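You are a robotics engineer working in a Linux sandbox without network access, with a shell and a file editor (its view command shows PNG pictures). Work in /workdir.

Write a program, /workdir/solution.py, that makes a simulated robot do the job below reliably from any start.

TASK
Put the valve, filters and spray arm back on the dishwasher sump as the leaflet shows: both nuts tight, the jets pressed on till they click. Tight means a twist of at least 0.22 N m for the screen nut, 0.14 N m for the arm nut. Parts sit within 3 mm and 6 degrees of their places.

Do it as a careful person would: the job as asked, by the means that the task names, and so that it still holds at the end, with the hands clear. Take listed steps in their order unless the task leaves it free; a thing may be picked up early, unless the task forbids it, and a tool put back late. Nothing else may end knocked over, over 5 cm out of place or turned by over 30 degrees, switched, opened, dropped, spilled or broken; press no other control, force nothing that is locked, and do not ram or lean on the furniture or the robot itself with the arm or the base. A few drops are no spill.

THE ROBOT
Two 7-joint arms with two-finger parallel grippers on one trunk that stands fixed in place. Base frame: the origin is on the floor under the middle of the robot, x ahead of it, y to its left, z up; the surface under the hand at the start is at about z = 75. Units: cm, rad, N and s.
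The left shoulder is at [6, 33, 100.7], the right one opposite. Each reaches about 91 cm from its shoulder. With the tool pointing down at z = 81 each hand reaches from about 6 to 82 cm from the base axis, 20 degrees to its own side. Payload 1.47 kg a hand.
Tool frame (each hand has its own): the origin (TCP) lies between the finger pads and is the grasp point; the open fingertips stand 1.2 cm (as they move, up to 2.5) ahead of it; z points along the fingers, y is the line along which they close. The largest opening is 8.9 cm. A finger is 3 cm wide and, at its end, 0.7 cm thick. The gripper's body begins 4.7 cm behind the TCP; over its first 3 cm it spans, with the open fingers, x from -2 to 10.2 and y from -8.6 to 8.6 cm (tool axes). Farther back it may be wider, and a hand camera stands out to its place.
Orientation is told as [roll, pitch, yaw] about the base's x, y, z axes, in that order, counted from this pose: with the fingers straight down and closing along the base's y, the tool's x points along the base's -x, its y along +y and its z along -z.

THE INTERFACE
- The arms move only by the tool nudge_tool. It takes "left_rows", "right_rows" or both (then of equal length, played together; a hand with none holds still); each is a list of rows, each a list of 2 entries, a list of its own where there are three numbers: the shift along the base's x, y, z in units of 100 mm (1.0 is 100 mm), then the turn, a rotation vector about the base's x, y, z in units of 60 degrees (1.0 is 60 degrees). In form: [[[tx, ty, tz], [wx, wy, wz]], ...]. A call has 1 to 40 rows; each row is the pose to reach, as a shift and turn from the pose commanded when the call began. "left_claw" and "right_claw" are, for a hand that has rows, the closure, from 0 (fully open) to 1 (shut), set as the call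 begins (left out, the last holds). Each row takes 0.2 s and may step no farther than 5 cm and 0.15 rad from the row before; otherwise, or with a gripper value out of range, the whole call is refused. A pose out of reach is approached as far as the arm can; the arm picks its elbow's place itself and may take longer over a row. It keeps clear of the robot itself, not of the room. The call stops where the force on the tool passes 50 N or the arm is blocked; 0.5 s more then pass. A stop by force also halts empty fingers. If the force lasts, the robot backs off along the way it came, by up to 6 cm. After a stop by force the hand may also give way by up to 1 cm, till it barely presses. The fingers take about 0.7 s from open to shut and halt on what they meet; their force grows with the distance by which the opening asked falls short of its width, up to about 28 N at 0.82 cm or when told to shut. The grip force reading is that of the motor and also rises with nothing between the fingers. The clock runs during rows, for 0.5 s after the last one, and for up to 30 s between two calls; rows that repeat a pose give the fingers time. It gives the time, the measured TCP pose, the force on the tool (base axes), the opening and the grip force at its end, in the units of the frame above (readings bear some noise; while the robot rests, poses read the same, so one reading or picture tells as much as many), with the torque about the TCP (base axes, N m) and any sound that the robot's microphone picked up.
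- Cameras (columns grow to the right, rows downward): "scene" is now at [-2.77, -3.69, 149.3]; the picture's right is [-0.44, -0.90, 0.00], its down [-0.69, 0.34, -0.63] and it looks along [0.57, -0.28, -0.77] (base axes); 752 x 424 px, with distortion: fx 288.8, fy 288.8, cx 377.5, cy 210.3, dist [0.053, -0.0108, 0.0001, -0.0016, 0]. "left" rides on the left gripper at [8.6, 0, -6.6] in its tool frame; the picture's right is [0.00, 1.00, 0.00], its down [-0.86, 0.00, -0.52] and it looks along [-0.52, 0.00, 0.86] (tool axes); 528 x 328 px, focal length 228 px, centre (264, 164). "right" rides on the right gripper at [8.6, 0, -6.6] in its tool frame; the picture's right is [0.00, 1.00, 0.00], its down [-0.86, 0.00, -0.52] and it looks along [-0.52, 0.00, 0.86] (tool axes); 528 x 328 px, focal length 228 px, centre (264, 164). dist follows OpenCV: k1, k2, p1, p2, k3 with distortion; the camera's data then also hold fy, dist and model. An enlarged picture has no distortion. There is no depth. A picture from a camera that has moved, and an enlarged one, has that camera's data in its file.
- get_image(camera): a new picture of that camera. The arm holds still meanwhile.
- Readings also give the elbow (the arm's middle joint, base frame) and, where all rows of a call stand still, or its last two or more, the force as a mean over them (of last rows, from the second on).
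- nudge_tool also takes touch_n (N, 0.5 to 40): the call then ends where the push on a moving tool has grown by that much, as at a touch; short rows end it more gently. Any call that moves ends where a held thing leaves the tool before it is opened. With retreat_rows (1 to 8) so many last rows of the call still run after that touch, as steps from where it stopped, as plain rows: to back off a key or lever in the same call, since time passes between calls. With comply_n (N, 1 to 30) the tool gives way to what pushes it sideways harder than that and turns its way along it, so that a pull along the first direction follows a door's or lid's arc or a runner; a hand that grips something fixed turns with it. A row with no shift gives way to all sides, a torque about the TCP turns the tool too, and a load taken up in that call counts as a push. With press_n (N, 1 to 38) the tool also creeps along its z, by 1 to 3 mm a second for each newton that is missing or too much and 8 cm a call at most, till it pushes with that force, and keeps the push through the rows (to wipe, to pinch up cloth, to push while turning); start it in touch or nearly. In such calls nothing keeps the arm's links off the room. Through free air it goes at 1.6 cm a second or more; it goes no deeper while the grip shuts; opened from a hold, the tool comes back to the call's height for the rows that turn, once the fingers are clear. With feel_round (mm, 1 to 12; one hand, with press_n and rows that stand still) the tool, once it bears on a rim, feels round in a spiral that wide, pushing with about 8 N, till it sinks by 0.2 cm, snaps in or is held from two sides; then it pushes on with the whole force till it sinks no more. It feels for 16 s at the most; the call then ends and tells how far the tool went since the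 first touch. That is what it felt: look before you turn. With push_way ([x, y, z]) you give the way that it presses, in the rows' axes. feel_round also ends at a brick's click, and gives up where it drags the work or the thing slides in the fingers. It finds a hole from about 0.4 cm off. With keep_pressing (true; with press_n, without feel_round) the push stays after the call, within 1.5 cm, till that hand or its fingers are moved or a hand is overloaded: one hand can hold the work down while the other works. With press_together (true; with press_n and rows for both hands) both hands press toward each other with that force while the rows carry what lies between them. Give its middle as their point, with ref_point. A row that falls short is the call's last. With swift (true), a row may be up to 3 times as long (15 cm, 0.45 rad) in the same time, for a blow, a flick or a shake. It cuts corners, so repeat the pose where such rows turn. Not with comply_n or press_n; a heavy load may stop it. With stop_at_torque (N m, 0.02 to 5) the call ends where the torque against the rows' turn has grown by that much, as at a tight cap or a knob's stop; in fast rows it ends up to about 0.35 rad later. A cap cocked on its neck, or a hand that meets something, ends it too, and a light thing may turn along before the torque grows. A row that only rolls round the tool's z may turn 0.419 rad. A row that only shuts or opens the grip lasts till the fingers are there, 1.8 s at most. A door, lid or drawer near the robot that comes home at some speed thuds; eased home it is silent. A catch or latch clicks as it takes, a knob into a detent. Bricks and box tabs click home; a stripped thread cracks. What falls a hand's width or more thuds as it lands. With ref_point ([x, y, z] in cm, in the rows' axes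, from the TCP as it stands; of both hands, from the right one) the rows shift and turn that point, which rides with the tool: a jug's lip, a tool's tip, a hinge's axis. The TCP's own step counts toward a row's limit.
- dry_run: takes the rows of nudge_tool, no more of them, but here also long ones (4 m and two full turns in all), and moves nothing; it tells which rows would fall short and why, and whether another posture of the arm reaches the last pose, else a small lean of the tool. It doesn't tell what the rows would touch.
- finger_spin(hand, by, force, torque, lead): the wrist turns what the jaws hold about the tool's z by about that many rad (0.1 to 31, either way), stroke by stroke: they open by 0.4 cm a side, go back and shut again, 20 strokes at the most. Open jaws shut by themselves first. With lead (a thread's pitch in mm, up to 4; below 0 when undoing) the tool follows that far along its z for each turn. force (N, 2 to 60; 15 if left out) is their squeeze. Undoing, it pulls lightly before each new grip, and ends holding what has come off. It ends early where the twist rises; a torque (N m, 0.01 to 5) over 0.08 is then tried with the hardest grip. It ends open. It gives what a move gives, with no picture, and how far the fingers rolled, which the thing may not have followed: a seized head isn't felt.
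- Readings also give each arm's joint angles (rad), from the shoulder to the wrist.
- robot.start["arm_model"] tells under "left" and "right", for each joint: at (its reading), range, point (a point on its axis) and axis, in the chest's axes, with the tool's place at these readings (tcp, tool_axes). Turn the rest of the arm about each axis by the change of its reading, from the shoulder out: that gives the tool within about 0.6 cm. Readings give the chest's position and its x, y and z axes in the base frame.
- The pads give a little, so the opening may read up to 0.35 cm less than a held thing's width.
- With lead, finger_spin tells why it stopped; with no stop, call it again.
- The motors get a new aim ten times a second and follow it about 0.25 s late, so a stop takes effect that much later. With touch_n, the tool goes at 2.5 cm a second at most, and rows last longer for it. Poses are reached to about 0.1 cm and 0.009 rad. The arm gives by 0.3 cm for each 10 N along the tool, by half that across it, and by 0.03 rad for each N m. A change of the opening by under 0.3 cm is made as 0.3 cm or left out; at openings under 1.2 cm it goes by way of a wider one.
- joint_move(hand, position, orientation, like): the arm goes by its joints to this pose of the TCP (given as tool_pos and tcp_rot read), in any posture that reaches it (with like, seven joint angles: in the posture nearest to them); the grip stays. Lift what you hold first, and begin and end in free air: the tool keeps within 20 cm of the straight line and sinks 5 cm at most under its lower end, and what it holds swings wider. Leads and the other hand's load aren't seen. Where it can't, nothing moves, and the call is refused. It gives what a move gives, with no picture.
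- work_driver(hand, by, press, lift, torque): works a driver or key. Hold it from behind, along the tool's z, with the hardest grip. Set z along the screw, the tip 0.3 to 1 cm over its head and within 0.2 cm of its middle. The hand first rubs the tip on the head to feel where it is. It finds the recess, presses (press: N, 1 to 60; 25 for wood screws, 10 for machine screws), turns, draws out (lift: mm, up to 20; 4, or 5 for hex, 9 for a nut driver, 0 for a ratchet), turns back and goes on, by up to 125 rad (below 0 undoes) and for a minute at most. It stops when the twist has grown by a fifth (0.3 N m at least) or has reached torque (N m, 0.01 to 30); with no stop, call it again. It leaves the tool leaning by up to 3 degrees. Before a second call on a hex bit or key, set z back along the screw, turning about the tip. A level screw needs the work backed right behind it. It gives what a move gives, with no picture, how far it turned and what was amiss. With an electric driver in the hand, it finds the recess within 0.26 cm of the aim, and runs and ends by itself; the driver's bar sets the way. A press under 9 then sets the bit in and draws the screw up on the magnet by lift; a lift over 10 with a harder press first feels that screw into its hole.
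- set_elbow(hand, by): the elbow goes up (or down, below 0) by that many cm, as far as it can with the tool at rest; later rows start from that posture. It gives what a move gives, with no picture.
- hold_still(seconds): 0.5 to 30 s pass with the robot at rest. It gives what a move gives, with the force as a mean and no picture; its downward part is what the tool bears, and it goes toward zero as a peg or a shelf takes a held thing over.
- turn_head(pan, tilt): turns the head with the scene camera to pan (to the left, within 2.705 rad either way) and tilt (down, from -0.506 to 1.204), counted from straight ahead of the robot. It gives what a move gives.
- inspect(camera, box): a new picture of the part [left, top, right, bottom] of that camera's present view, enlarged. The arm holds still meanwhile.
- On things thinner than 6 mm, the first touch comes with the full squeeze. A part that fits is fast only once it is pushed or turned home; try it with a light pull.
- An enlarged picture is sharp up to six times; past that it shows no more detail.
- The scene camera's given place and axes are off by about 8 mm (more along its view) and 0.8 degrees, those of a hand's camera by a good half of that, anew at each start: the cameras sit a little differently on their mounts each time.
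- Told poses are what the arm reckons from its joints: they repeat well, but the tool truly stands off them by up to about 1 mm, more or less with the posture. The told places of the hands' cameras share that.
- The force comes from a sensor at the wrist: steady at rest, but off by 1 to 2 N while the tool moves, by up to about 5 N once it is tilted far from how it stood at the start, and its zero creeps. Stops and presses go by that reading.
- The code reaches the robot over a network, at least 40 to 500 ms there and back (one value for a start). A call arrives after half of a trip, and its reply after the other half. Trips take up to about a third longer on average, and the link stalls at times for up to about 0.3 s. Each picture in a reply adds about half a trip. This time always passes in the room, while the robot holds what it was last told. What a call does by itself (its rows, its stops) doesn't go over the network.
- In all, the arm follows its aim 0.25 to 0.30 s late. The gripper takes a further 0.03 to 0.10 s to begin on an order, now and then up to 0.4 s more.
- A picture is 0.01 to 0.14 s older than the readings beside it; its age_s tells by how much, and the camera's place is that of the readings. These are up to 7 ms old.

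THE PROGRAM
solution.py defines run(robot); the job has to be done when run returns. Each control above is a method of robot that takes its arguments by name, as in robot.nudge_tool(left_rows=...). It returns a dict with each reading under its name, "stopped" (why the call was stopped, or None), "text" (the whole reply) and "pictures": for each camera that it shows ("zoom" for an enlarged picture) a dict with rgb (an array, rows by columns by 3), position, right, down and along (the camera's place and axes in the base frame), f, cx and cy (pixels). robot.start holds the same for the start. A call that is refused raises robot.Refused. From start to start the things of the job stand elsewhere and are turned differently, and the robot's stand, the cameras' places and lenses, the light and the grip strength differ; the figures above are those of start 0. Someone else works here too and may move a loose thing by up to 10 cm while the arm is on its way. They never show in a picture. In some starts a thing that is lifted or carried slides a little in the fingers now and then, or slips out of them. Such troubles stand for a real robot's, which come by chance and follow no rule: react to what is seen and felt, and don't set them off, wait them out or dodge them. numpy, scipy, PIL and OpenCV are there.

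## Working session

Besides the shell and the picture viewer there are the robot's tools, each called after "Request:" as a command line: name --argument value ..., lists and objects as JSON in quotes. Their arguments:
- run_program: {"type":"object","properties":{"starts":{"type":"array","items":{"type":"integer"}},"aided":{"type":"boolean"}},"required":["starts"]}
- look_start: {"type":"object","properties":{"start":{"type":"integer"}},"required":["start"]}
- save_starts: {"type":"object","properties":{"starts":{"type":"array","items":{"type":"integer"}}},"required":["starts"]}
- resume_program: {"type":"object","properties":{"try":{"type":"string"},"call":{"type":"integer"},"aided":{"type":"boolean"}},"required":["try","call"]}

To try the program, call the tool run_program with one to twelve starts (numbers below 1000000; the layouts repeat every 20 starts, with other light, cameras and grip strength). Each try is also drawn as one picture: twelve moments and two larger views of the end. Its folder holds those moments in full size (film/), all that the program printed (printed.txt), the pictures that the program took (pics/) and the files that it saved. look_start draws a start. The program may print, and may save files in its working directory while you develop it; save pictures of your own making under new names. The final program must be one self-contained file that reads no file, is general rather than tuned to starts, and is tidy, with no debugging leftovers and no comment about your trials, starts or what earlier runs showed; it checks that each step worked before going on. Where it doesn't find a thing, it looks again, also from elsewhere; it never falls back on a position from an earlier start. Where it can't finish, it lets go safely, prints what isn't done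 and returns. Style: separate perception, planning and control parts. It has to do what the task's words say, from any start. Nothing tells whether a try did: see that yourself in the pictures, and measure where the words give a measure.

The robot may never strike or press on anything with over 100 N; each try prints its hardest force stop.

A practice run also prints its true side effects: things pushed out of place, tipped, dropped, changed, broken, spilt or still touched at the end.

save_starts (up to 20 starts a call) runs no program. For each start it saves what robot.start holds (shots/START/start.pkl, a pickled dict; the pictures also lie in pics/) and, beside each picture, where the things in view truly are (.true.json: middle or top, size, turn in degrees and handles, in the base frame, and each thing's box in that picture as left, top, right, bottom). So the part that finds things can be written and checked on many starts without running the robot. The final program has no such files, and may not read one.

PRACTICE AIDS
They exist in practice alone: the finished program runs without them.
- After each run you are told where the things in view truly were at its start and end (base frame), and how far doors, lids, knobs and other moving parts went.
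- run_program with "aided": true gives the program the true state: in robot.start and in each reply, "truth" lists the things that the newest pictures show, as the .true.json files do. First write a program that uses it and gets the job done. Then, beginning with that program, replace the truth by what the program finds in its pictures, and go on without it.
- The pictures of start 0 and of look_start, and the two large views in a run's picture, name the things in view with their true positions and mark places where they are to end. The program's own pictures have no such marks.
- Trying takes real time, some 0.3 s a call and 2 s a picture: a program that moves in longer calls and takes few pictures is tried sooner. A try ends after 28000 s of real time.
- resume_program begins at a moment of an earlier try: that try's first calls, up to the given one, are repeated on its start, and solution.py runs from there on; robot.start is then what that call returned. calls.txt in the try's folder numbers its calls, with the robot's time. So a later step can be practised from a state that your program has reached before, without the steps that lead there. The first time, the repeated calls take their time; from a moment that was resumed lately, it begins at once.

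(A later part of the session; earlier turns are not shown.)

```bash
cd /workdir; r=$(ls -d runs/* | tail -1); cat $r/printed.txt | cut -c1-220
```

```text
jet [ 40.059 -13.095  75.026] 0.8578625917434692
grip 17.2 [ 40.06 -13.09  77.77] F [ 0.3 -0.2  0.3] T [0.02 0.04 0.01] w 1.99 27.8 
in hand [-0.016 -0.048 -0.02 ] 0.001574203881745495 0.6071550250053406
peg [ 53.989 -15.938  77.281] 0.6952011585235596
(0.3, 0) [ 0.28 -0.02  0.03] 25.5 [ 54.29 -15.9   80.07] F [0.4 0.3 0.8] T [-0.04  0.04  0.01] w 1.99 28.0 ["stopped in row 6 (right hand): the force on the tool changed by as much as was asked; the commanded pose now li
(-0.3, 0) [-0.26  0.01  0.03] 29.4 [ 53.75 -15.87  80.07] F [0.3 0.3 0.3] T [-0.04  0.04  0.01] w 1.99 28.1 ["stopped in row 5 (right hand): the force on the tool changed by as much as was asked; the commanded pose now l
(0, 0.3) [-0.04  0.29  0.05] 33.3 [ 53.97 -15.59  80.09] F [0.1 0.3 0.5] T [-0.03 -0.01  0.01] w 1.99 27.9 ["stopped in row 5 (right hand): the force on the tool changed by as much as was asked; the commanded pose now li
(0.2, 0) [ 0.23 -0.02  0.03] 37.2 [ 54.24 -15.9   80.07] F [0.  0.  0.8] T [ 0.02 -0.03  0.02] w 1.99 28.0 ["stopped in row 5 (right hand): the force on the tool changed by as much as was asked; the commanded pose now li
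(-0.2, 0) [-0.18  0.05  0.04] 41.1 [ 53.83 -15.83  80.08] F [0.2 0.1 0.6] T [-0.01  0.03  0.02] w 1.99 28.3 ["stopped in row 5 (right hand): the force on the tool changed by as much as was asked; the commanded pose now l
(0, -0.2) [ 0.   -0.2   0.01] 45.3 [ 54.01 -16.08  80.05] F [-0.4 -0.4  0.6] T [ 0.03 -0.06  0.02] w 1.99 28.0 ["stopped in row 6 (right hand): the force on the tool changed by as much as was asked; the commanded pose no
(0.1, 0) [ 0.13 -0.03  0.03] 49.2 [ 54.14 -15.91  80.07] F [-0.2  0.2  0.5] T [-0.02 -0.06  0.01] w 1.99 28.1 ["stopped in row 5 (right hand): the force on the tool changed by as much as was asked; the commanded pose now
(-0.1, 0) [-0.14  0.07  0.03] 53.0 [ 53.87 -15.81  80.07] F [0.2 0.2 0.8] T [-0.05  0.01  0.02] w 1.99 27.7 ["stopped in row 5 (right hand): the force on the tool changed by as much as was asked; the commanded pose now l
(0, 0.1) [0.03 0.05 0.02] 57.0 [ 54.04 -15.83  80.06] F [-0.2 -0.2  0.8] T [ 0.04 -0.05  0.01] w 1.99 27.7 ["stopped in row 6 (right hand): the force on the tool changed by as much as was asked; the commanded pose now li
(0, 0) [-0.02 -0.01 -0.01] 61.0 [ 53.99 -15.89  80.03] F [ 0.2 -0.2  0.3] T [0.04 0.01 0.01] w 1.99 27.8 ["stopped in row 5 (right hand): the force on the tool changed by as much as was asked; the commanded pose now lies
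    [('spray arm', [66.6, -15.4, 76.1], -177.0, 0), ('spray jet', [53.8, -15.9, 79.0], -92.0, 1), ('spray jet', [45.8, -19.1, 75.7], -43.0, 0)]
over 63.5 [ 53.99 -15.89  80.25] F [0.  0.  0.5] T [ 0.01 -0.02  0.  ] w 1.99 28.2 
down 0.07 64.7 [ 53.99 -15.89  80.11] F [-0.1 -0.2  0.4] T [ 0.04 -0.01  0.02] w 1.99 27.8 
down -0.00 66.0 [ 54.02 -15.88  80.04] F [-0.3  0.   2.2] T [-0.06  0.    0.02] w 1.99 27.9 
down -0.12 67.2 [ 54.01 -15.9   79.92] F [-0.2 -0.4  3.5] T [-0.02  0.04  0.01] w 1.99 28.3 
down -0.14 68.4 [ 54.01 -15.89  79.9 ] F [ 0.3 -1.2  4.4] T [-0.03  0.03  0.02] w 1.99 27.5 
    [('spray arm', [66.6, -15.3, 76.2], -177.0, 0), ('spray jet', [53.8, -15.9, 77.9], -92.0, 1), ('spray jet', [45.8, -19.1, 75.7], -43.0, 0)]
down -0.18 70.1 [ 53.99 -15.9   79.87] F [ 0.4 -0.5  5.7] T [-0.02  0.02  0.02] w 1.99 27.6 
down -0.21 71.4 [ 53.99 -15.9   79.84] F [-0.4 -0.9  7.4] T [-0.02  0.04  0.02] w 1.99 27.8 
down -0.31 72.6 [ 53.99 -15.88  79.74] F [ 0.7 -1.2  7.8] T [-0.05  0.    0.01] w 1.99 27.6 
down -0.38 73.8 [ 54.   -15.88  79.67] F [-0.4 -1.7  9.8] T [-0.06  0.    0.02] w 1.99 28.0 
    [('spray arm', [66.6, -15.4, 76.2], -178.0, 0), ('spray jet', [53.8, -15.9, 77.7], -92.0, 2), ('spray jet', [45.8, -19.1, 75.7], -43.0, 0)]
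down -0.42 75.5 [ 53.99 -15.87  79.63] F [ 0.  -0.9 11.3] T [-0.03 -0.02  0.01] w 1.99 28.1 
down -0.70 76.8 [ 53.98 -15.86  79.35] F [ 1.3 -0.4  8.8] T [ 0.   -0.01  0.01] w 1.99 28.6 ['heard: snap']
down -0.70 78.0 [ 53.97 -15.86  79.35] F [ 2.1 -1.   9.2] T [-0.03 -0.02  0.01] w 1.99 28.1 
down -0.70 79.2 [ 53.96 -15.85  79.35] F [ 0.2 -1.8 13.1] T [-0.04  0.02  0.  ] w 1.99 28.0 
    [('spray arm', [66.6, -15.4, 76.2], -178.0, 0), ('spray jet', [53.8, -15.9, 77.3], -92.0, 2), ('spray jet', [45.8, -19.1, 75.7], -43.0, 0)]
down -0.71 80.9 [ 53.97 -15.84  79.34] F [-0.3 -2.  14.6] T [-0.05  0.06  0.  ] w 1.99 27.0 
down -0.72 82.2 [ 53.96 -15.84  79.33] F [-0.3 -1.4 16.2] T [-0.03  0.05 -0.01] w 1.99 27.7 
down -0.73 83.4 [ 53.96 -15.83  79.32] F [-0.9 -2.6 19.6] T [-0.05  0.04  0.  ] w 1.99 27.8 
down -0.80 84.6 [ 53.99 -15.82  79.25] F [-1.4 -2.7 20.1] T [-0.06  0.01  0.02] w 1.99 27.9 
    [('spray arm', [66.6, -15.4, 76.2], -178.0, 0), ('spray jet', [53.8, -15.8, 77.3], -93.0, 0), ('spray jet', [45.8, -19.1, 75.7], -43.0, 0)]
down -0.85 86.3 [ 53.99 -15.81  79.2 ] F [-0.7 -1.7 20.4] T [-0.05 -0.03  0.03] w 1.99 28.3 
down -0.88 87.5 [ 53.99 -15.83  79.17] F [ 0.  -2.5 22. ] T [-0.08  0.05  0.05] w 1.99 28.0 
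down -0.88 88.8 [ 53.99 -15.83  79.17] F [-2.1 -3.6 26.2] T [-0.06  0.11  0.06] w 1.99 28.2 
    [('spray arm', [66.6, -15.4, 76.1], -178.0, 0), ('spray jet', [53.8, -15.8, 77.3], -93.0, 0), ('spray jet', [45.8, -19.1, 75.7], -43.0, 0)]
    [('spray arm', [66.5, -15.4, 76.1], -178.0, 0), ('spray jet', [53.8, -15.8, 77.3], -93.0, 0), ('spray jet', [45.8, -19.1, 75.7], -43.0, 0), ('dishwasher sump', [62.0, -32.2, 81.4], -180.0, 0)]
```

```bash
cd /workdir && ls && ls src dev runs && cat src/00_head.py src/10_models.py
```

```text
dev
pics
runs
shots
solution.py
src
start0
dev:
ba0.py
ba1.py
base.py
cal.pkl
dbg.py
g.py
g5.pkl
geo.py
k.py
lay.py
lay2.py
lib.py
mont.py
r2.py
sheet.py
show13.py
show13b.py
t1.py
t2.py
t3.py
t4.py
t5.py
t6.py
t7.py
t8.py
vis0.py
x1.py
x2.py
x3.py
x4.py
x5.py
x6.py
x7.py

runs:
002_start1
003_start5
004_start5
005_start5
006_start5
007_start5
008_start5
009_start5
010_start5
011_start5
012_start5
013_start0
013_start1
013_start10
013_start11
013_start2
013_start3
013_start4
013_start5
013_start6
013_start7
013_start8
013_start9
014_start5
015_start5
016_start5
017_start5

src:
00_head.py
10_models.py
20_views.py
30_arm.py
40_control.py
"""Reassemble a dishwasher sump: valve, screen, screen nut, filters, rings, spray arm, arm nut, jets.

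The right hand does the work and its camera does the looking. Lengths are in cm, angles in rad,
and a pose is a 4 x 4 matrix. The file has five parts: models, perception, planning, control, the job.
"""
from dataclasses import dataclass, field, replace
from functools import lru_cache

import cv2
import numpy as np
from scipy.optimize import least_squares
from scipy.spatial.transform import Rotation


# ======================================================================================
# Models: poses, the shapes of the things and the shape of the hand
# ======================================================================================

TABLE = 75.0
UP = np.array([0.0, 0.0, 1.0])
DEG = np.pi / 180


def pose(position=(0, 0, 0), turn=(0, 0, 0)):
    """The pose with that position and that rotation (a rotation vector or a matrix)."""
    turn = np.asarray(turn, float)
    result = np.eye(4)
    result[:3, :3] = turn if turn.ndim == 2 else cv2.Rodrigues(turn)[0]
    result[:3, 3] = position
    return result


def level(x, y, z, yaw=0.0):
    return pose((x, y, z), (0, 0, yaw))


def inverse(frame):
    return pose(-frame[:3, 3] @ frame[:3, :3], frame[:3, :3].T)


def apply(frame, points):
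    return np.asarray(points, float) @ frame[:3, :3].T + frame[:3, 3]


def shifted(frame, shift):
    return pose(shift) @ frame


def turned(frame, turn, pivot):
    return pose(pivot, turn) @ pose(-np.asarray(pivot, float)) @ frame


def turn_between(first, second):
    """The rotation vector, in base axes, that leads from the first pose to the second."""
    return Rotation.from_matrix(second[:3, :3] @ first[:3, :3].T).as_rotvec()


def yaw_of(frame):
    return np.arctan2(frame[1, 0], frame[0, 0])


def tilt_of(frame):
    return np.arccos(np.clip(frame[2, 2], -1, 1))


def wrap(angle, period=2 * np.pi):
    return (angle + period / 2) % period - period / 2


def length(vector):
    return float(np.linalg.norm(vector))


def polygon_distance(corners, u, v):
    """Signed distance of the points (u, v) from a polygon; below zero inside it."""
    nearest = np.full(u.shape, np.inf)
    inside = np.zeros(u.shape, bool)
    for (u0, v0), (u1, v1) in zip(corners, np.roll(corners, -1, axis=0)):
        du, dv, pu, pv = u1 - u0, v1 - v0, u - u0, v - v0
        share = np.clip((pu * du + pv * dv) / (du * du + dv * dv), 0, 1)
        nearest = np.minimum(nearest, (pu - share * du) ** 2 + (pv - share * dv) ** 2)
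        if dv:
            inside ^= ((v0 > v) != (v1 > v)) & (pu < pv * du / dv)
    return np.where(inside, -1, 1) * np.sqrt(nearest)


def line_edge(start, end, spacing):
    """Points along a line, each followed by the line's direction."""
    start, span = np.asarray(start, float), np.subtract(end, start)
    count = max(1, round(length(span) / spacing))
    points = start + (np.arange(count)[:, None] + 0.5) / count * span
    return np.hstack([points, np.tile(span / length(span), (count, 1))])


def circle_edge(x, y, z, radius, flutes=0.0):
    """Points along a level circle, each followed by its direction; flutes is the depth of twelve grooves."""
    count = 96 if flutes else int(np.clip(36 * radius, 20, 72))
    angle = (np.arange(count) + 0.5) * 2 * np.pi / count
    flat = radius * (1 - flutes * np.sin(6 * angle) ** 2) * np.exp(1j * angle)
    way = np.roll(flat, -1) - np.roll(flat, 1)
    way /= abs(way)
    return np.column_stack([x + flat.real, y + flat.imag, 0 * angle + z, way.real, way.imag, 0 * angle])


class Lathe:
    """A solid turned about an upright axis; its profile lists (radius, height) or (radius, height, flutes)."""

    def __init__(self, profile, x=0.0, y=0.0, hollow=False):
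        self.profile = np.array([(*corner, 0)[:3] for corner in profile], float)
        self.x, self.y, self.hollow = x, y, hollow
        self.section = np.column_stack([self.profile[:, 0] * (1 - self.profile[:, 2] / 2), self.profile[:, 1]])
        self.section[self.section[:, 0] == 0, 0] = -self.section[:, 0].max()

    def distance(self, points):
        return polygon_distance(self.section, np.hypot(points[..., 0] - self.x, points[..., 1] - self.y), points[..., 2])

    def edges(self):
        return [circle_edge(self.x, self.y, z, radius, flutes) for radius, z, flutes in self.profile if radius]

    def flanks(self, eye):
        """The straight lines where the smooth outer walls turn away from the eye."""
        lines = []
        toward = complex(eye[0] - self.x, eye[1] - self.y)
        for (r0, z0, flutes), (r1, z1, _) in zip(self.profile, self.profile[1:]):
            if self.hollow or flutes or z1 - z0 < 0.3:
                continue
            cosine = (r0 + (r1 - r0) * (eye[2] - z0) / (z1 - z0)) / abs(toward)
            for side in (-1, 1) if abs(cosine) < 1 else ():
                way = toward / abs(toward) * np.exp(1j * side * np.arccos(cosine))
                ends = [(self.x + r * way.real, self.y + r * way.imag, z) for r, z in ((r0, z0), (r1, z1))]
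                lines.append(line_edge(*ends, 0.15))
        return lines


class Slab:
    """A polygon drawn up from one height to another."""

    hollow = False

    def __init__(self, corners, bottom, top, spacing=0.4, drawn=True):
        self.corners, self.bottom, self.top = np.array(corners, float), bottom, top
        self.spacing, self.drawn = spacing, drawn

    def distance(self, points):
        side = polygon_distance(self.corners, points[..., 0], points[..., 1])
        end = np.maximum(self.bottom - points[..., 2], points[..., 2] - self.top)
        return np.hypot(np.maximum(side, 0), np.maximum(end, 0)) + np.minimum(np.maximum(side, end), 0)

    def edges(self):
        sides = zip(self.corners, np.roll(self.corners, -1, axis=0)) if self.drawn else ()
        return [line_edge((*start, self.top), (*end, self.top), self.spacing) for start, end in sides]

    def flanks(self, eye):
        return []


def rectangle(x0, x1, y0, y1, corner=0.0, facets=4):
    """The corners of a rectangle, rounded off by straight facets if corner is above zero."""
    angles = np.linspace(0, np.pi / 2, facets + 1) if corner else np.zeros(1)
    middles = [(x1 - corner, y1 - corner), (x0 + corner, y1 - corner), (x0 + corner, y0 + corner), (x1 - corner, y0 + corner)]
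    return [(x + corner * np.cos(angle + i * np.pi / 2), y + corner * np.sin(angle + i * np.pi / 2))
            for i, (x, y) in enumerate(middles) for angle in angles]


def bore(radius, bottom, top, chamfer, x=0.0, y=0.0):
    """A hole with a chamfered mouth."""
    mouth = radius + chamfer
    return Lathe([(0, bottom), (radius, bottom), (radius, top - chamfer), (mouth, top), (mouth, top + 0.2), (0, top + 0.2)],
                 x, y, hollow=True)


class Shape:
    """A rigid thing, made of solids added and hollows cut in turn, with the edges that a camera sees on it."""

    def __init__(self, name, pieces, marks=()):
        self.name, self.pieces = name, pieces
        edges = np.vstack([edge for piece in pieces for edge in piece.edges()] + list(marks))
        self.edges = edges[abs(self.distance(edges[:, :3])) < 0.1]
        self.height = self.edges[:, 2].max()
        self.radius = np.hypot(self.edges[:, 0], self.edges[:, 1]).max()

    def distance(self, points):
        result = np.full(points.shape[:-1], np.inf)
        for piece in self.pieces:
            own = piece.distance(points)
            result = np.maximum(result, -own) if piece.hollow else np.minimum(result, own)
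        return result

    def outline(self, eye):
        return np.vstack([self.edges] + [line for piece in self.pieces for line in piece.flanks(eye)])


# The sump's origin is on the table under its post; x points to the end with the valve.
DECK, POST_TOP = 6.15, 12.8
WELL, VALVE_HOLE = (-8.75, 0.0), (5.5, 3.2)
SUMP = Shape("sump", [
    Slab(rectangle(-14.47, 9.45, -7.47, 7.47, 3.97), 0, DECK),
    bore(2.935, 1.68, DECK, 0.125, *WELL),
    bore(1.035, 3.55, DECK, 0.125, *VALVE_HOLE),
    Lathe([(0, DECK), (1.4, DECK), (1.4, 7.78), (1.31, 7.87), (1, 7.87), (1, POST_TOP - 0.09), (0.91, POST_TOP), (0, POST_TOP)]),
    Slab(rectangle(-2.8, 2.8, -11.8, -7.0), 0, 5.6, drawn=False),
    Slab(rectangle(-9.8, -7.2, -10.5, -7.0), 0, 4.0, drawn=False)])

# Each part's origin is in the middle of its underside; the screen's is in the hole for the post.
TAB, PEG, PEG_TOP = 6.05, 12.8, 2.3
VALVE = Shape("valve", [Lathe([(0, 0), (0.85, 0), (1, 0.15), (1, 2.41), (0.85, 2.56), (0, 2.56)])])
SCREEN = Shape("screen", [
    Slab(rectangle(-13.53, 8.52, -6.52, 6.52, 3.45), 0, 0.3),
    Lathe([(0, -1), (1.44, -1), (1.44, 0.3), (0, 0.6)], hollow=True),
    Lathe([(0, -1), (3.0, -1), (3.0, 0.3), (0, 0.6)], *WELL, hollow=True),
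    Slab(rectangle(TAB - 0.6, TAB + 0.6, -2.15, 2.15), 0.2, 1.85, spacing=0.2)])
SCREEN_NUT = Shape("screen nut", [Lathe([(1.45, 0, 0.06), (2.5, 0, 0.06), (2.5, 1.8, 0.06), (1.45, 1.8, 0.06)])])
FINE_FILTER = Shape("fine filter", [
    Lathe([(0, 0), (2.75, 0), (2.9, 0.15), (2.9, 4.45), (2.9, 5.6), (2.51, 5.6), (2.42, 5.51), (2.42, 0.77), (0, 0.77)])])
COARSE_FILTER = Shape("coarse filter", [
    Lathe([(0, 0), (2.3, 0), (2.4, 0.1), (2.4, 4.77), (2.04, 4.77), (2.04, 0.34), (0, 0.34)]),
    Slab(rectangle(-2.2, 2.2, -0.38, 0.38), 4.6, 5.97, spacing=0.12)])
RING = Shape("ring", [Lathe([(1.04, 0), (1.8, 0), (1.8, 0.8), (1.12, 0.8), (1.04, 0.72)])])
SPRAY_ARM = Shape("spray arm", [
    Slab([(0, 2.56), (-13.95, 1.46), (-14.43, 0.98), (-14.43, -0.98), (-13.95, -1.46),
          (0, -2.56), (13.95, -1.46), (14.43, -0.98), (14.43, 0.98), (13.95, 1.46)], 0, 1.55, spacing=0.3),
    Lathe([(0, 0), (1.035, 0), (1.035, 1.58), (0, 2)], hollow=True),
    *[Lathe([(0, 1.5), (0.45, 1.6), (0.45, PEG_TOP - 0.09), (0.36, PEG_TOP), (0, PEG_TOP)], x) for x in (-PEG, PEG)]],
    marks=[circle_edge(side * x, 0, 1.6, 0.2) for side in (-1, 1) for x in (4, 7, 10)])
ARM_NUT = Shape("arm nut", [Lathe([(0, 0), (1.95, 0, 0.06), (1.99, 1.58, 0.025), (1.59, 2), (0, 2)])])
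JET = Shape("jet", [Lathe([(0, 0), (1, 0), (1, 0.9), (0.4, 1.5), (0.19, 1.5), (0, 1.5)])])


@dataclass(eq=False)
class Thing:
    """A shape at a pose; quality is the share of its edges that the pictures bore out."""
    shape: Shape
    pose: np.ndarray
    quality: float = 0.0

    @property
    def place(self):
        return self.pose[:3, 3]

    @property
    def middle(self):
        return apply(self.pose, (0, 0, self.shape.height / 2))

    def distance(self, points):
        return self.shape.distance(apply(inverse(self.pose), points))


# The hand, in its tool frame.
TOOL_DOWN = np.diag([-1.0, 1.0, -1.0])
FULL_OPENING = 8.88
CAMERA_MOUNT = pose((8.6, 0, -6.6), np.array([[0, 1, 0], [-0.8555, 0, -0.5178], [-0.5178, 0, 0.8555]]).T)
PICTURE_SIZE, FOCAL = np.array([528, 328]), 227.8


def tool_pose(position, yaw=np.pi, lean=0.0):
    """The tool pointing down, then leaning about its closing axis.

    At a yaw of pi the camera is on the side away from the robot; a lean above zero lifts the camera.
    """
    return pose(position, Rotation.from_euler("xyz", (0, lean, yaw)).as_matrix() @ TOOL_DOWN)


def fingertip(opening):
    """How far the fingertips stand ahead of the TCP."""
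    return np.sqrt(5.5 ** 2 - (opening / 2 - 0.9) ** 2) - 3.0


def finger_boxes(opening):
    """The fingers as boxes (x0, x1, y0, y1, z0, z1)."""
    face, tip = opening / 2, fingertip(opening)
    one = [(-1.6, 1.6, face, face + 0.7, tip - 4.0, tip),
           (-1.0, 1.0, face + 0.7, face + 1.45, tip - 4.3, tip - 0.8),
           (-1.0, 1.0, face + 0.3, face + 2.4, tip - 5.2, tip - 3.9),
           (-1.2, 1.2, face + 0.3, face + 3.4, tip - 6.0, tip - 5.2)]
    return one + [(x0, x1, -y1, -y0, z0, z1) for x0, x1, y0, y1, z0, z1 in one]


@lru_cache(maxsize=None)
def finger_shape(opening):
    return Shape("fingers", [Slab(rectangle(*box[:4]), *box[4:], spacing=1.0) for box in finger_boxes(opening)])
```

```bash
cd /workdir && cat src/20_views.py src/30_arm.py src/40_control.py
```

```text
# ======================================================================================
# Perception: pictures, and fitting the models' edges to them
# ======================================================================================

OPPONENT = np.float32([[1 / 3, 1 / 3, 1 / 3], [0.9, -0.9, 0], [0.4, 0.4, -0.8]])
RAY_STEPS = np.r_[0.05, 0.1, 0.17, np.arange(0.25, 4, 0.15), np.arange(4, 14, 0.35)]


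def edge_map(rgb):
    """Thin edges as complex numbers: the size tells how sure an edge is, the angle is twice that of its normal."""
    tones = cv2.GaussianBlur(np.sqrt(rgb.astype(np.float32) + 6) @ OPPONENT.T, (0, 0), 1.2)
    gx, gy = (cv2.Scharr(tones, cv2.CV_32F, *order) / 32 for order in ((1, 0), (0, 1)))
    tensor = (gx * gx - gy * gy).sum(2) + 2j * (gx * gy).sum(2)
    strength = np.sqrt(abs(tensor))
    normal = np.sqrt(tensor) / np.maximum(strength, 1e-6)
    rows, columns = np.indices(strength.shape, np.float32)
    beside = {step: cv2.remap(strength, columns + step * normal.real, rows + step * normal.imag, cv2.INTER_LINEAR,
                              borderMode=cv2.BORDER_REPLICATE) for step in (-3, -1, 1, 3)}
    bend = np.maximum(2 * strength - beside[-1] - beside[1], 1e-6)
    offset = (beside[1] - beside[-1]) / (2 * bend)
    ridge = np.clip(1 - abs(offset), 0, 1)
    rise = np.maximum(strength - (beside[-3] + beside[3]) / 2, 0)
    noise = 0.02 + 1.5 * np.percentile(strength, 30)
    return (ridge * rise ** 2 / (rise ** 2 + noise ** 2) * normal ** 2).astype(np.complex64)


def spread_edges(edges, width):
    """An edge map blurred so that a lone edge still scores one on its line; real and imaginary parts as two layers."""
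    layers = cv2.GaussianBlur(np.dstack([edges.real, edges.imag]), (0, 0), width) * np.float32(2.5 * width)
    return layers / np.maximum(1, np.hypot(layers[..., :1], layers[..., 1:]))


def sample(image, pixels):
    grid = np.asarray(pixels, np.float32).reshape(-1, np.shape(pixels)[-2], 2)
    return cv2.remap(image, grid, None, cv2.INTER_LINEAR).reshape(*np.shape(pixels)[:-1], -1)


class View:
    """A picture with its camera. fingers is the thing that stands in the way of a hand camera."""

    def __init__(self, picture, correction, fingers=None):
        self.rgb, self.focal, self.fingers = picture["rgb"], picture["f"], fingers
        self.centre = np.array([picture["cx"], picture["cy"]]) - 0.5
        self.told = pose(picture["position"], np.column_stack([picture[axis] for axis in ("right", "down", "along")]))
        self.camera = self.told @ correction
        self.size = np.array(self.rgb.shape[1::-1])
        self._edges, self._spread = None, {}

    @property
    def eye(self):
        return self.camera[:3, 3]

    def project(self, points):
        local = apply(inverse(self.camera), points)
        return self.centre + self.focal * local[..., :2] / np.maximum(local[..., 2:], 0.1)

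    def shows(self, points, margin=2):
        pixels = self.project(points)
        return ((pixels > margin) & (pixels < self.size - 1 - margin)).all(-1)

    def on_plane(self, pixels, z):
        flat = (np.asarray(pixels, float) - self.centre) / self.focal
        rays = np.concatenate([flat, np.ones_like(flat[..., :1])], -1) @ self.camera[:3, :3].T
        return self.eye + rays * (z - self.eye[2]) / rays[..., 2:]

    def scale(self, point):
        """Pixels to a cm at that point."""
        return self.focal / length(point - self.eye)

    def edge_field(self, width):
        """The edges, blurred to about that many pixels."""
        step = round(2 * np.log2(np.clip(width, 1, 24)))
        if self._edges is None:
            self._edges = edge_map(self.rgb)
        if step not in self._spread:
            self._spread[step] = spread_edges(self._edges, 2 ** (step / 2))
        return self._spread[step]

    def hidden(self, points, things):
        """Which of the points lie behind one of the things or behind the fingers."""
        way = self.eye - points
        span = np.linalg.norm(way, axis=1, keepdims=True)
        rays = points[:, None] + np.minimum(RAY_STEPS, span)[..., None] * (way / span)[:, None]
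        blocked = np.zeros(len(points), bool)
        for thing in filter(None, [*things, self.fingers]):
            local = apply(inverse(thing.pose), rays)
            near = (np.hypot(local[..., 0], local[..., 1]) < thing.shape.radius) & (local[..., 2] < thing.shape.height)
            near &= ~blocked[:, None]
            inside = thing.shape.distance(local[near]) < -0.02
            blocked[np.nonzero(near)[0][inside]] = True
        return blocked

    def visible_edges(self, thing, others=()):
        """The edges of the thing that this view shows, in the thing's own frame."""
        edges = thing.shape.outline(apply(inverse(thing.pose), self.eye))
        edges = edges[self.shows(apply(thing.pose, edges[:, :3]))]
        return edges[~self.hidden(apply(thing.pose, edges[:, :3]), [thing, *others])]

    def edge_support(self, edges, poses, width):
        """For each pose and each edge point, how well the picture bears it out: from -1 to 1."""
        frames = (inverse(self.camera) @ poses).astype(np.float32)
        points = edges[:, :3].astype(np.float32) @ frames[:, :3, :3].transpose(0, 2, 1) + frames[:, None, :3, 3]
        ways = edges[:, 3:].astype(np.float32) @ frames[:, :3, :3].transpose(0, 2, 1)
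        flat = points[..., :2] / np.maximum(points[..., 2:], 0.1)
        du, dv = np.moveaxis(ways[..., :2] - flat * ways[..., 2:], -1, 0)
        found = sample(self.edge_field(width), self.centre + self.focal * flat)
        return (found[..., 0] * (dv * dv - du * du) - found[..., 1] * 2 * du * dv) / (du * du + dv * dv + 1e-9)


def fit(thing, views, play, others=(), axes=None, pivot=None):
    """The thing at the pose that suits the views best.

    play is how far it may be off: three shifts and three turns about the pivot, along the given axes.
    Poses are drawn at random, and the best ones of each round give the spread of the next, on ever sharper edges.
    """
    play = np.asarray(play, float)
    free = np.nonzero(play)[0]
    frame = pose(thing.middle if pivot is None else pivot, np.eye(3) if axes is None else axes)
    local = inverse(frame) @ thing.pose
    scales = [view.scale(thing.middle) for view in views]
    random = np.random.default_rng(0)

    def poses(shares):
        offsets = np.zeros((len(shares), 6))
        offsets[:, free] = shares * play[free]
        moves = np.tile(np.eye(4), (len(shares), 1, 1))
        moves[:, :3, :3], moves[:, :3, 3] = Rotation.from_rotvec(offsets[:, 3:]).as_matrix(), offsets[:, :3]
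        return frame @ moves @ local

    def edges_at(shares):
        return [view.visible_edges(Thing(thing.shape, poses(shares[None])[0]), others) for view in views]

    def support(shares, edges, width, most=400):
        stride = 1 + sum(map(len, edges)) // most
        found = [view.edge_support(seen[::stride], poses(shares), width * scale)
                 for view, seen, scale in zip(views, edges, scales) if len(seen)]
        return np.hstack(found).mean(1) if found else np.zeros(len(shares))

    def merit(shares, edges, width, most=400):
        return support(shares, edges, width, most) - 0.02 * (shares ** 2).sum(1)

    def settle(mean, spread, edges, widths):
        for width in widths:
            shares = mean + random.standard_normal((240, len(free))) @ spread
            shares[0] = mean
            best = shares[np.argsort(-merit(shares, edges, width))[:24]]
            spread = np.linalg.cholesky(1.3 * (best - mean).T @ (best - mean) / len(best) + 0.1 * spread.T @ spread).T
            mean = best.mean(0)
        return mean, spread

    travel = play[free] * np.where(free < 3, 1, min(thing.shape.radius, 10))
    fine = max(0.015, 1 / max(scales))
    coarse = float(np.clip(travel.max() / 6, max(0.08, fine), 0.45))
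    cell = np.minimum(coarse / travel, 0.5)
    edges = edges_at(np.zeros(len(free)))
    shares = random.uniform(-1, 1, (int(np.clip(2 * np.prod(1 / cell), 300, 6000)), len(free)))
    shares = shares[np.argsort(-merit(shares, edges, coarse, 160))]
    results = []
    while len(results) < 3 and len(shares):
        mean, spread = settle(shares[0], np.diag(cell), edges, np.geomspace(coarse, max(fine, coarse / 2), 3))
        seen = edges_at(mean)
        mean, spread = settle(mean, 1.5 * spread, seen, np.geomspace(max(fine, coarse / 2), fine, 5))
        results.append((merit(mean[None], seen, 1.5 * fine)[0], mean, spread, seen))
        shares = shares[(abs(shares - shares[0]) > 2 * cell).any(1)]
    _, mean, spread, seen = max(results, key=lambda result: result[0])
    mean, _ = settle(mean, spread, seen, [fine] * 3)
    enough = min(1, sum(map(len, seen)) / 30)
    return Thing(thing.shape, poses(mean[None])[0], enough * float(support(mean[None], seen, 1.5 * fine)[0]))


def calibrate(sightings):
    """How the hand camera truly sits on its mount, and where the sump stands, from (view, fitted sump) pairs.

    Returns the correction of the camera's told pose, the sump, and the worst misfit in cm.
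    """
    marks = np.array([(0, 0, POST_TOP), (0, 0, DECK), (*WELL, DECK), (*VALVE_HOLE, DECK), (-4, -6, DECK), (-4, 6, DECK)])
    seen = []
    for view, sump in sightings:
        points = apply(sump.pose, marks)
        seen.append((view.told, marks[view.shows(points)], apply(inverse(view.camera), points[view.shows(points)])))
    first = sightings[0][1].pose

    def misfits(values):
        correction, sump = pose(values[:3], values[3:6]), first @ level(*values[6:])
        gaps = [apply(inverse(told @ correction) @ sump, own) for told, own, _ in seen]
        return np.vstack([local * measured[:, 2:] / local[:, 2:] - measured + 0.2 * (local - measured)
                          for local, (_, _, measured) in zip(gaps, seen)])

    doubt = np.array([0.04] * 3 + [2.0] * 3 + [0, 0, 0.2, 0])
    values = least_squares(lambda values: np.r_[misfits(values).ravel(), doubt * values], np.zeros(10),
                           loss="soft_l1", f_scale=0.05).x
    return pose(values[:3], values[3:6]), Thing(SUMP, first @ level(*values[6:])), abs(misfits(values)).max()

# ======================================================================================
# Planning: postures, room for the hand, grasps and routes
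# ======================================================================================

class ArmModel:
    """Forward and inverse kinematics of the right arm."""

    def __init__(self, start):
        model = start["arm_model"]["right"]
        chest = pose(start["chest position"], np.array(start["chest axes"]).T)
        self.home, self.limits = np.array(model["at"]), np.array(model["range"])
        self.points = apply(chest, model["point"])
        self.axes = np.array(model["axis"]) @ chest[:3, :3].T
        self.axes /= np.linalg.norm(self.axes, axis=1, keepdims=True)
        self.tool = chest @ pose(model["tcp"], Rotation.from_matrix(np.array(model["tool_axes"]).T).as_matrix())

    def forward(self, joints):
        """The tool's pose, and a point and the direction of each joint's axis."""
        frame, points, axes = np.eye(4), [], []
        for point, axis, angle in zip(self.points, self.axes, joints - self.home):
            points.append(apply(frame, point))
            axes.append(frame[:3, :3] @ axis)
            frame = frame @ turned(np.eye(4), axis * angle, point)
        return frame @ self.tool, np.array(points), np.array(axes)

    def posture(self, goal):
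        """Joint angles that reach the goal with the elbow up and off the joints' limits, or None."""
        heading = np.arctan2(*(goal[1::-1, 3] - self.points[0, 1::-1]))
        yaw = np.arctan2(-goal[0, 1], goal[1, 1])
        joints = np.array([heading, 0.4, 0, 1.3, 0, 1.0, wrap(np.pi + heading - yaw)])
        for _ in range(60):
            tool, points, axes = self.forward(joints)
            error = np.r_[goal[:3, 3] - tool[:3, 3], 20 * cv2.Rodrigues(goal[:3, :3] @ tool[:3, :3].T)[0].ravel()]
            jacobian = np.vstack([np.cross(axes, tool[:3, 3] - points).T, 20 * axes.T])
            solver = jacobian.T @ np.linalg.inv(jacobian @ jacobian.T + (0.05 + 0.3 * length(error)) * np.eye(6))
            unswivel = -0.5 * joints * (np.arange(7) == 2)
            step = solver @ error + unswivel - solver @ jacobian @ unswivel
            joints = np.clip(joints + step / max(1, abs(step).max() / 0.4), self.limits[:, 0] + 0.04, self.limits[:, 1] - 0.04)
            if length(error) < 0.02 and abs(step).max() < 0.005:
                return joints
        return None

# ======================================================================================
# Control: the hand, its camera and its guarded moves
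# ======================================================================================

def told_pose(reply, side):
    return pose(reply[side + "_tool_pos"], Rotation.from_euler("xyz", reply[side + "_tcp_rot"]).as_matrix() @ TOOL_DOWN)


def between(start, goal, step):
    """Poses from the start to the goal, at most step cm and one row's turn apart."""
    shift, turn = goal[:3, 3] - start[:3, 3], turn_between(start, goal)
    count = max(1, int(np.ceil(max(length(shift) / step, length(turn) / 0.12))))
    return [shifted(turned(start, turn * k / count, start[:3, 3]), shift * k / count) for k in range(1, count + 1)]


def rows_from(start, poses):
    return [[((goal[:3, 3] - start[:3, 3]) / 10).tolist(), (turn_between(start, goal) / (60 * DEG)).tolist()] for goal in poses]


class Hand:
    """The right hand. pose is where it was measured to be, aim where it was last told to be."""

    def __init__(self, robot):
        self.robot = robot
        self.arm = ArmModel(robot.start)
        self.correction = np.eye(4)
        self._read(robot.start)

    def _read(self, reply, aim=None):
        self.reply = reply
        self.pose = told_pose(reply, "right")
        self.joints = np.array(reply["right_joint angles"])
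        self.opening = reply["right_opening"]
        self.force = np.array(reply["right_ft_force"])
        self.torque = np.array(reply["right_wrist_torque"])
        arrived = aim is not None and not reply.get("stopped") and length(aim[:3, 3] - self.pose[:3, 3]) < 0.5
        self.aim = aim if arrived else self.pose
        return arrived

    def follow(self, poses, opening=None, **options):
        """Play the poses as rows; true if the hand got to the last one."""
        if opening is not None:
            options["right_claw"] = float(np.clip(1 - opening / FULL_OPENING, 0, 1))
        for first in range(0, len(poses), 40):
            part = poses[first:first + 40]
            if not self._read(self.robot.nudge_tool(right_rows=rows_from(self.aim, part), **options), part[-1]):
                return False
        return True

    def move(self, goal, step=3.0, **options):
        return self.follow(between(self.aim, goal, step), **options)

    def shift(self, shift, step=3.0, **options):
        return self.move(shifted(self.aim, shift), step, **options)

    def set_opening(self, opening):
        self.follow([self.aim] * 4, opening)

    def swing(self, goal, posture):
        """Go to the goal by the joints."""
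        angles = Rotation.from_matrix(goal[:3, :3] @ TOOL_DOWN).as_euler("xyz")
        try:
            reply = self.robot.joint_move(hand="right", position=goal[:3, 3].tolist(), orientation=angles.tolist(),
                                          like=posture.tolist())
        except self.robot.Refused:
            return False
        return self._read(reply, goal)

    def fingers(self):
        return Thing(finger_shape(round(self.opening, 1)), self.pose)

    def look(self, points=None, margin=0.5):
        """A picture; given points, it is enlarged to show them with that many cm around them."""
        if points is None:
            picture = self.robot.get_image(camera="right")["pictures"]["right"]
        else:
            local = apply(inverse(self.pose @ CAMERA_MOUNT @ self.correction), np.atleast_2d(points))
            depth = np.maximum(local[:, 2:], 2)
            pixels = PICTURE_SIZE / 2 + FOCAL * local[:, :2] / depth
            low = np.clip((pixels - FOCAL * margin / depth).min(0), 0, PICTURE_SIZE)
            high = np.clip((pixels + FOCAL * margin / depth).max(0), 0, PICTURE_SIZE)
            size = PICTURE_SIZE * np.clip(((high - low) / PICTURE_SIZE).max(), 1 / 6, 1)
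            corner = np.clip((low + high - size) / 2, 0, PICTURE_SIZE - size)
            picture = self.robot.inspect(camera="right", box=np.r_[corner, corner + size].tolist())["pictures"]["zoom"]
        return View(picture, self.correction, self.fingers())
```

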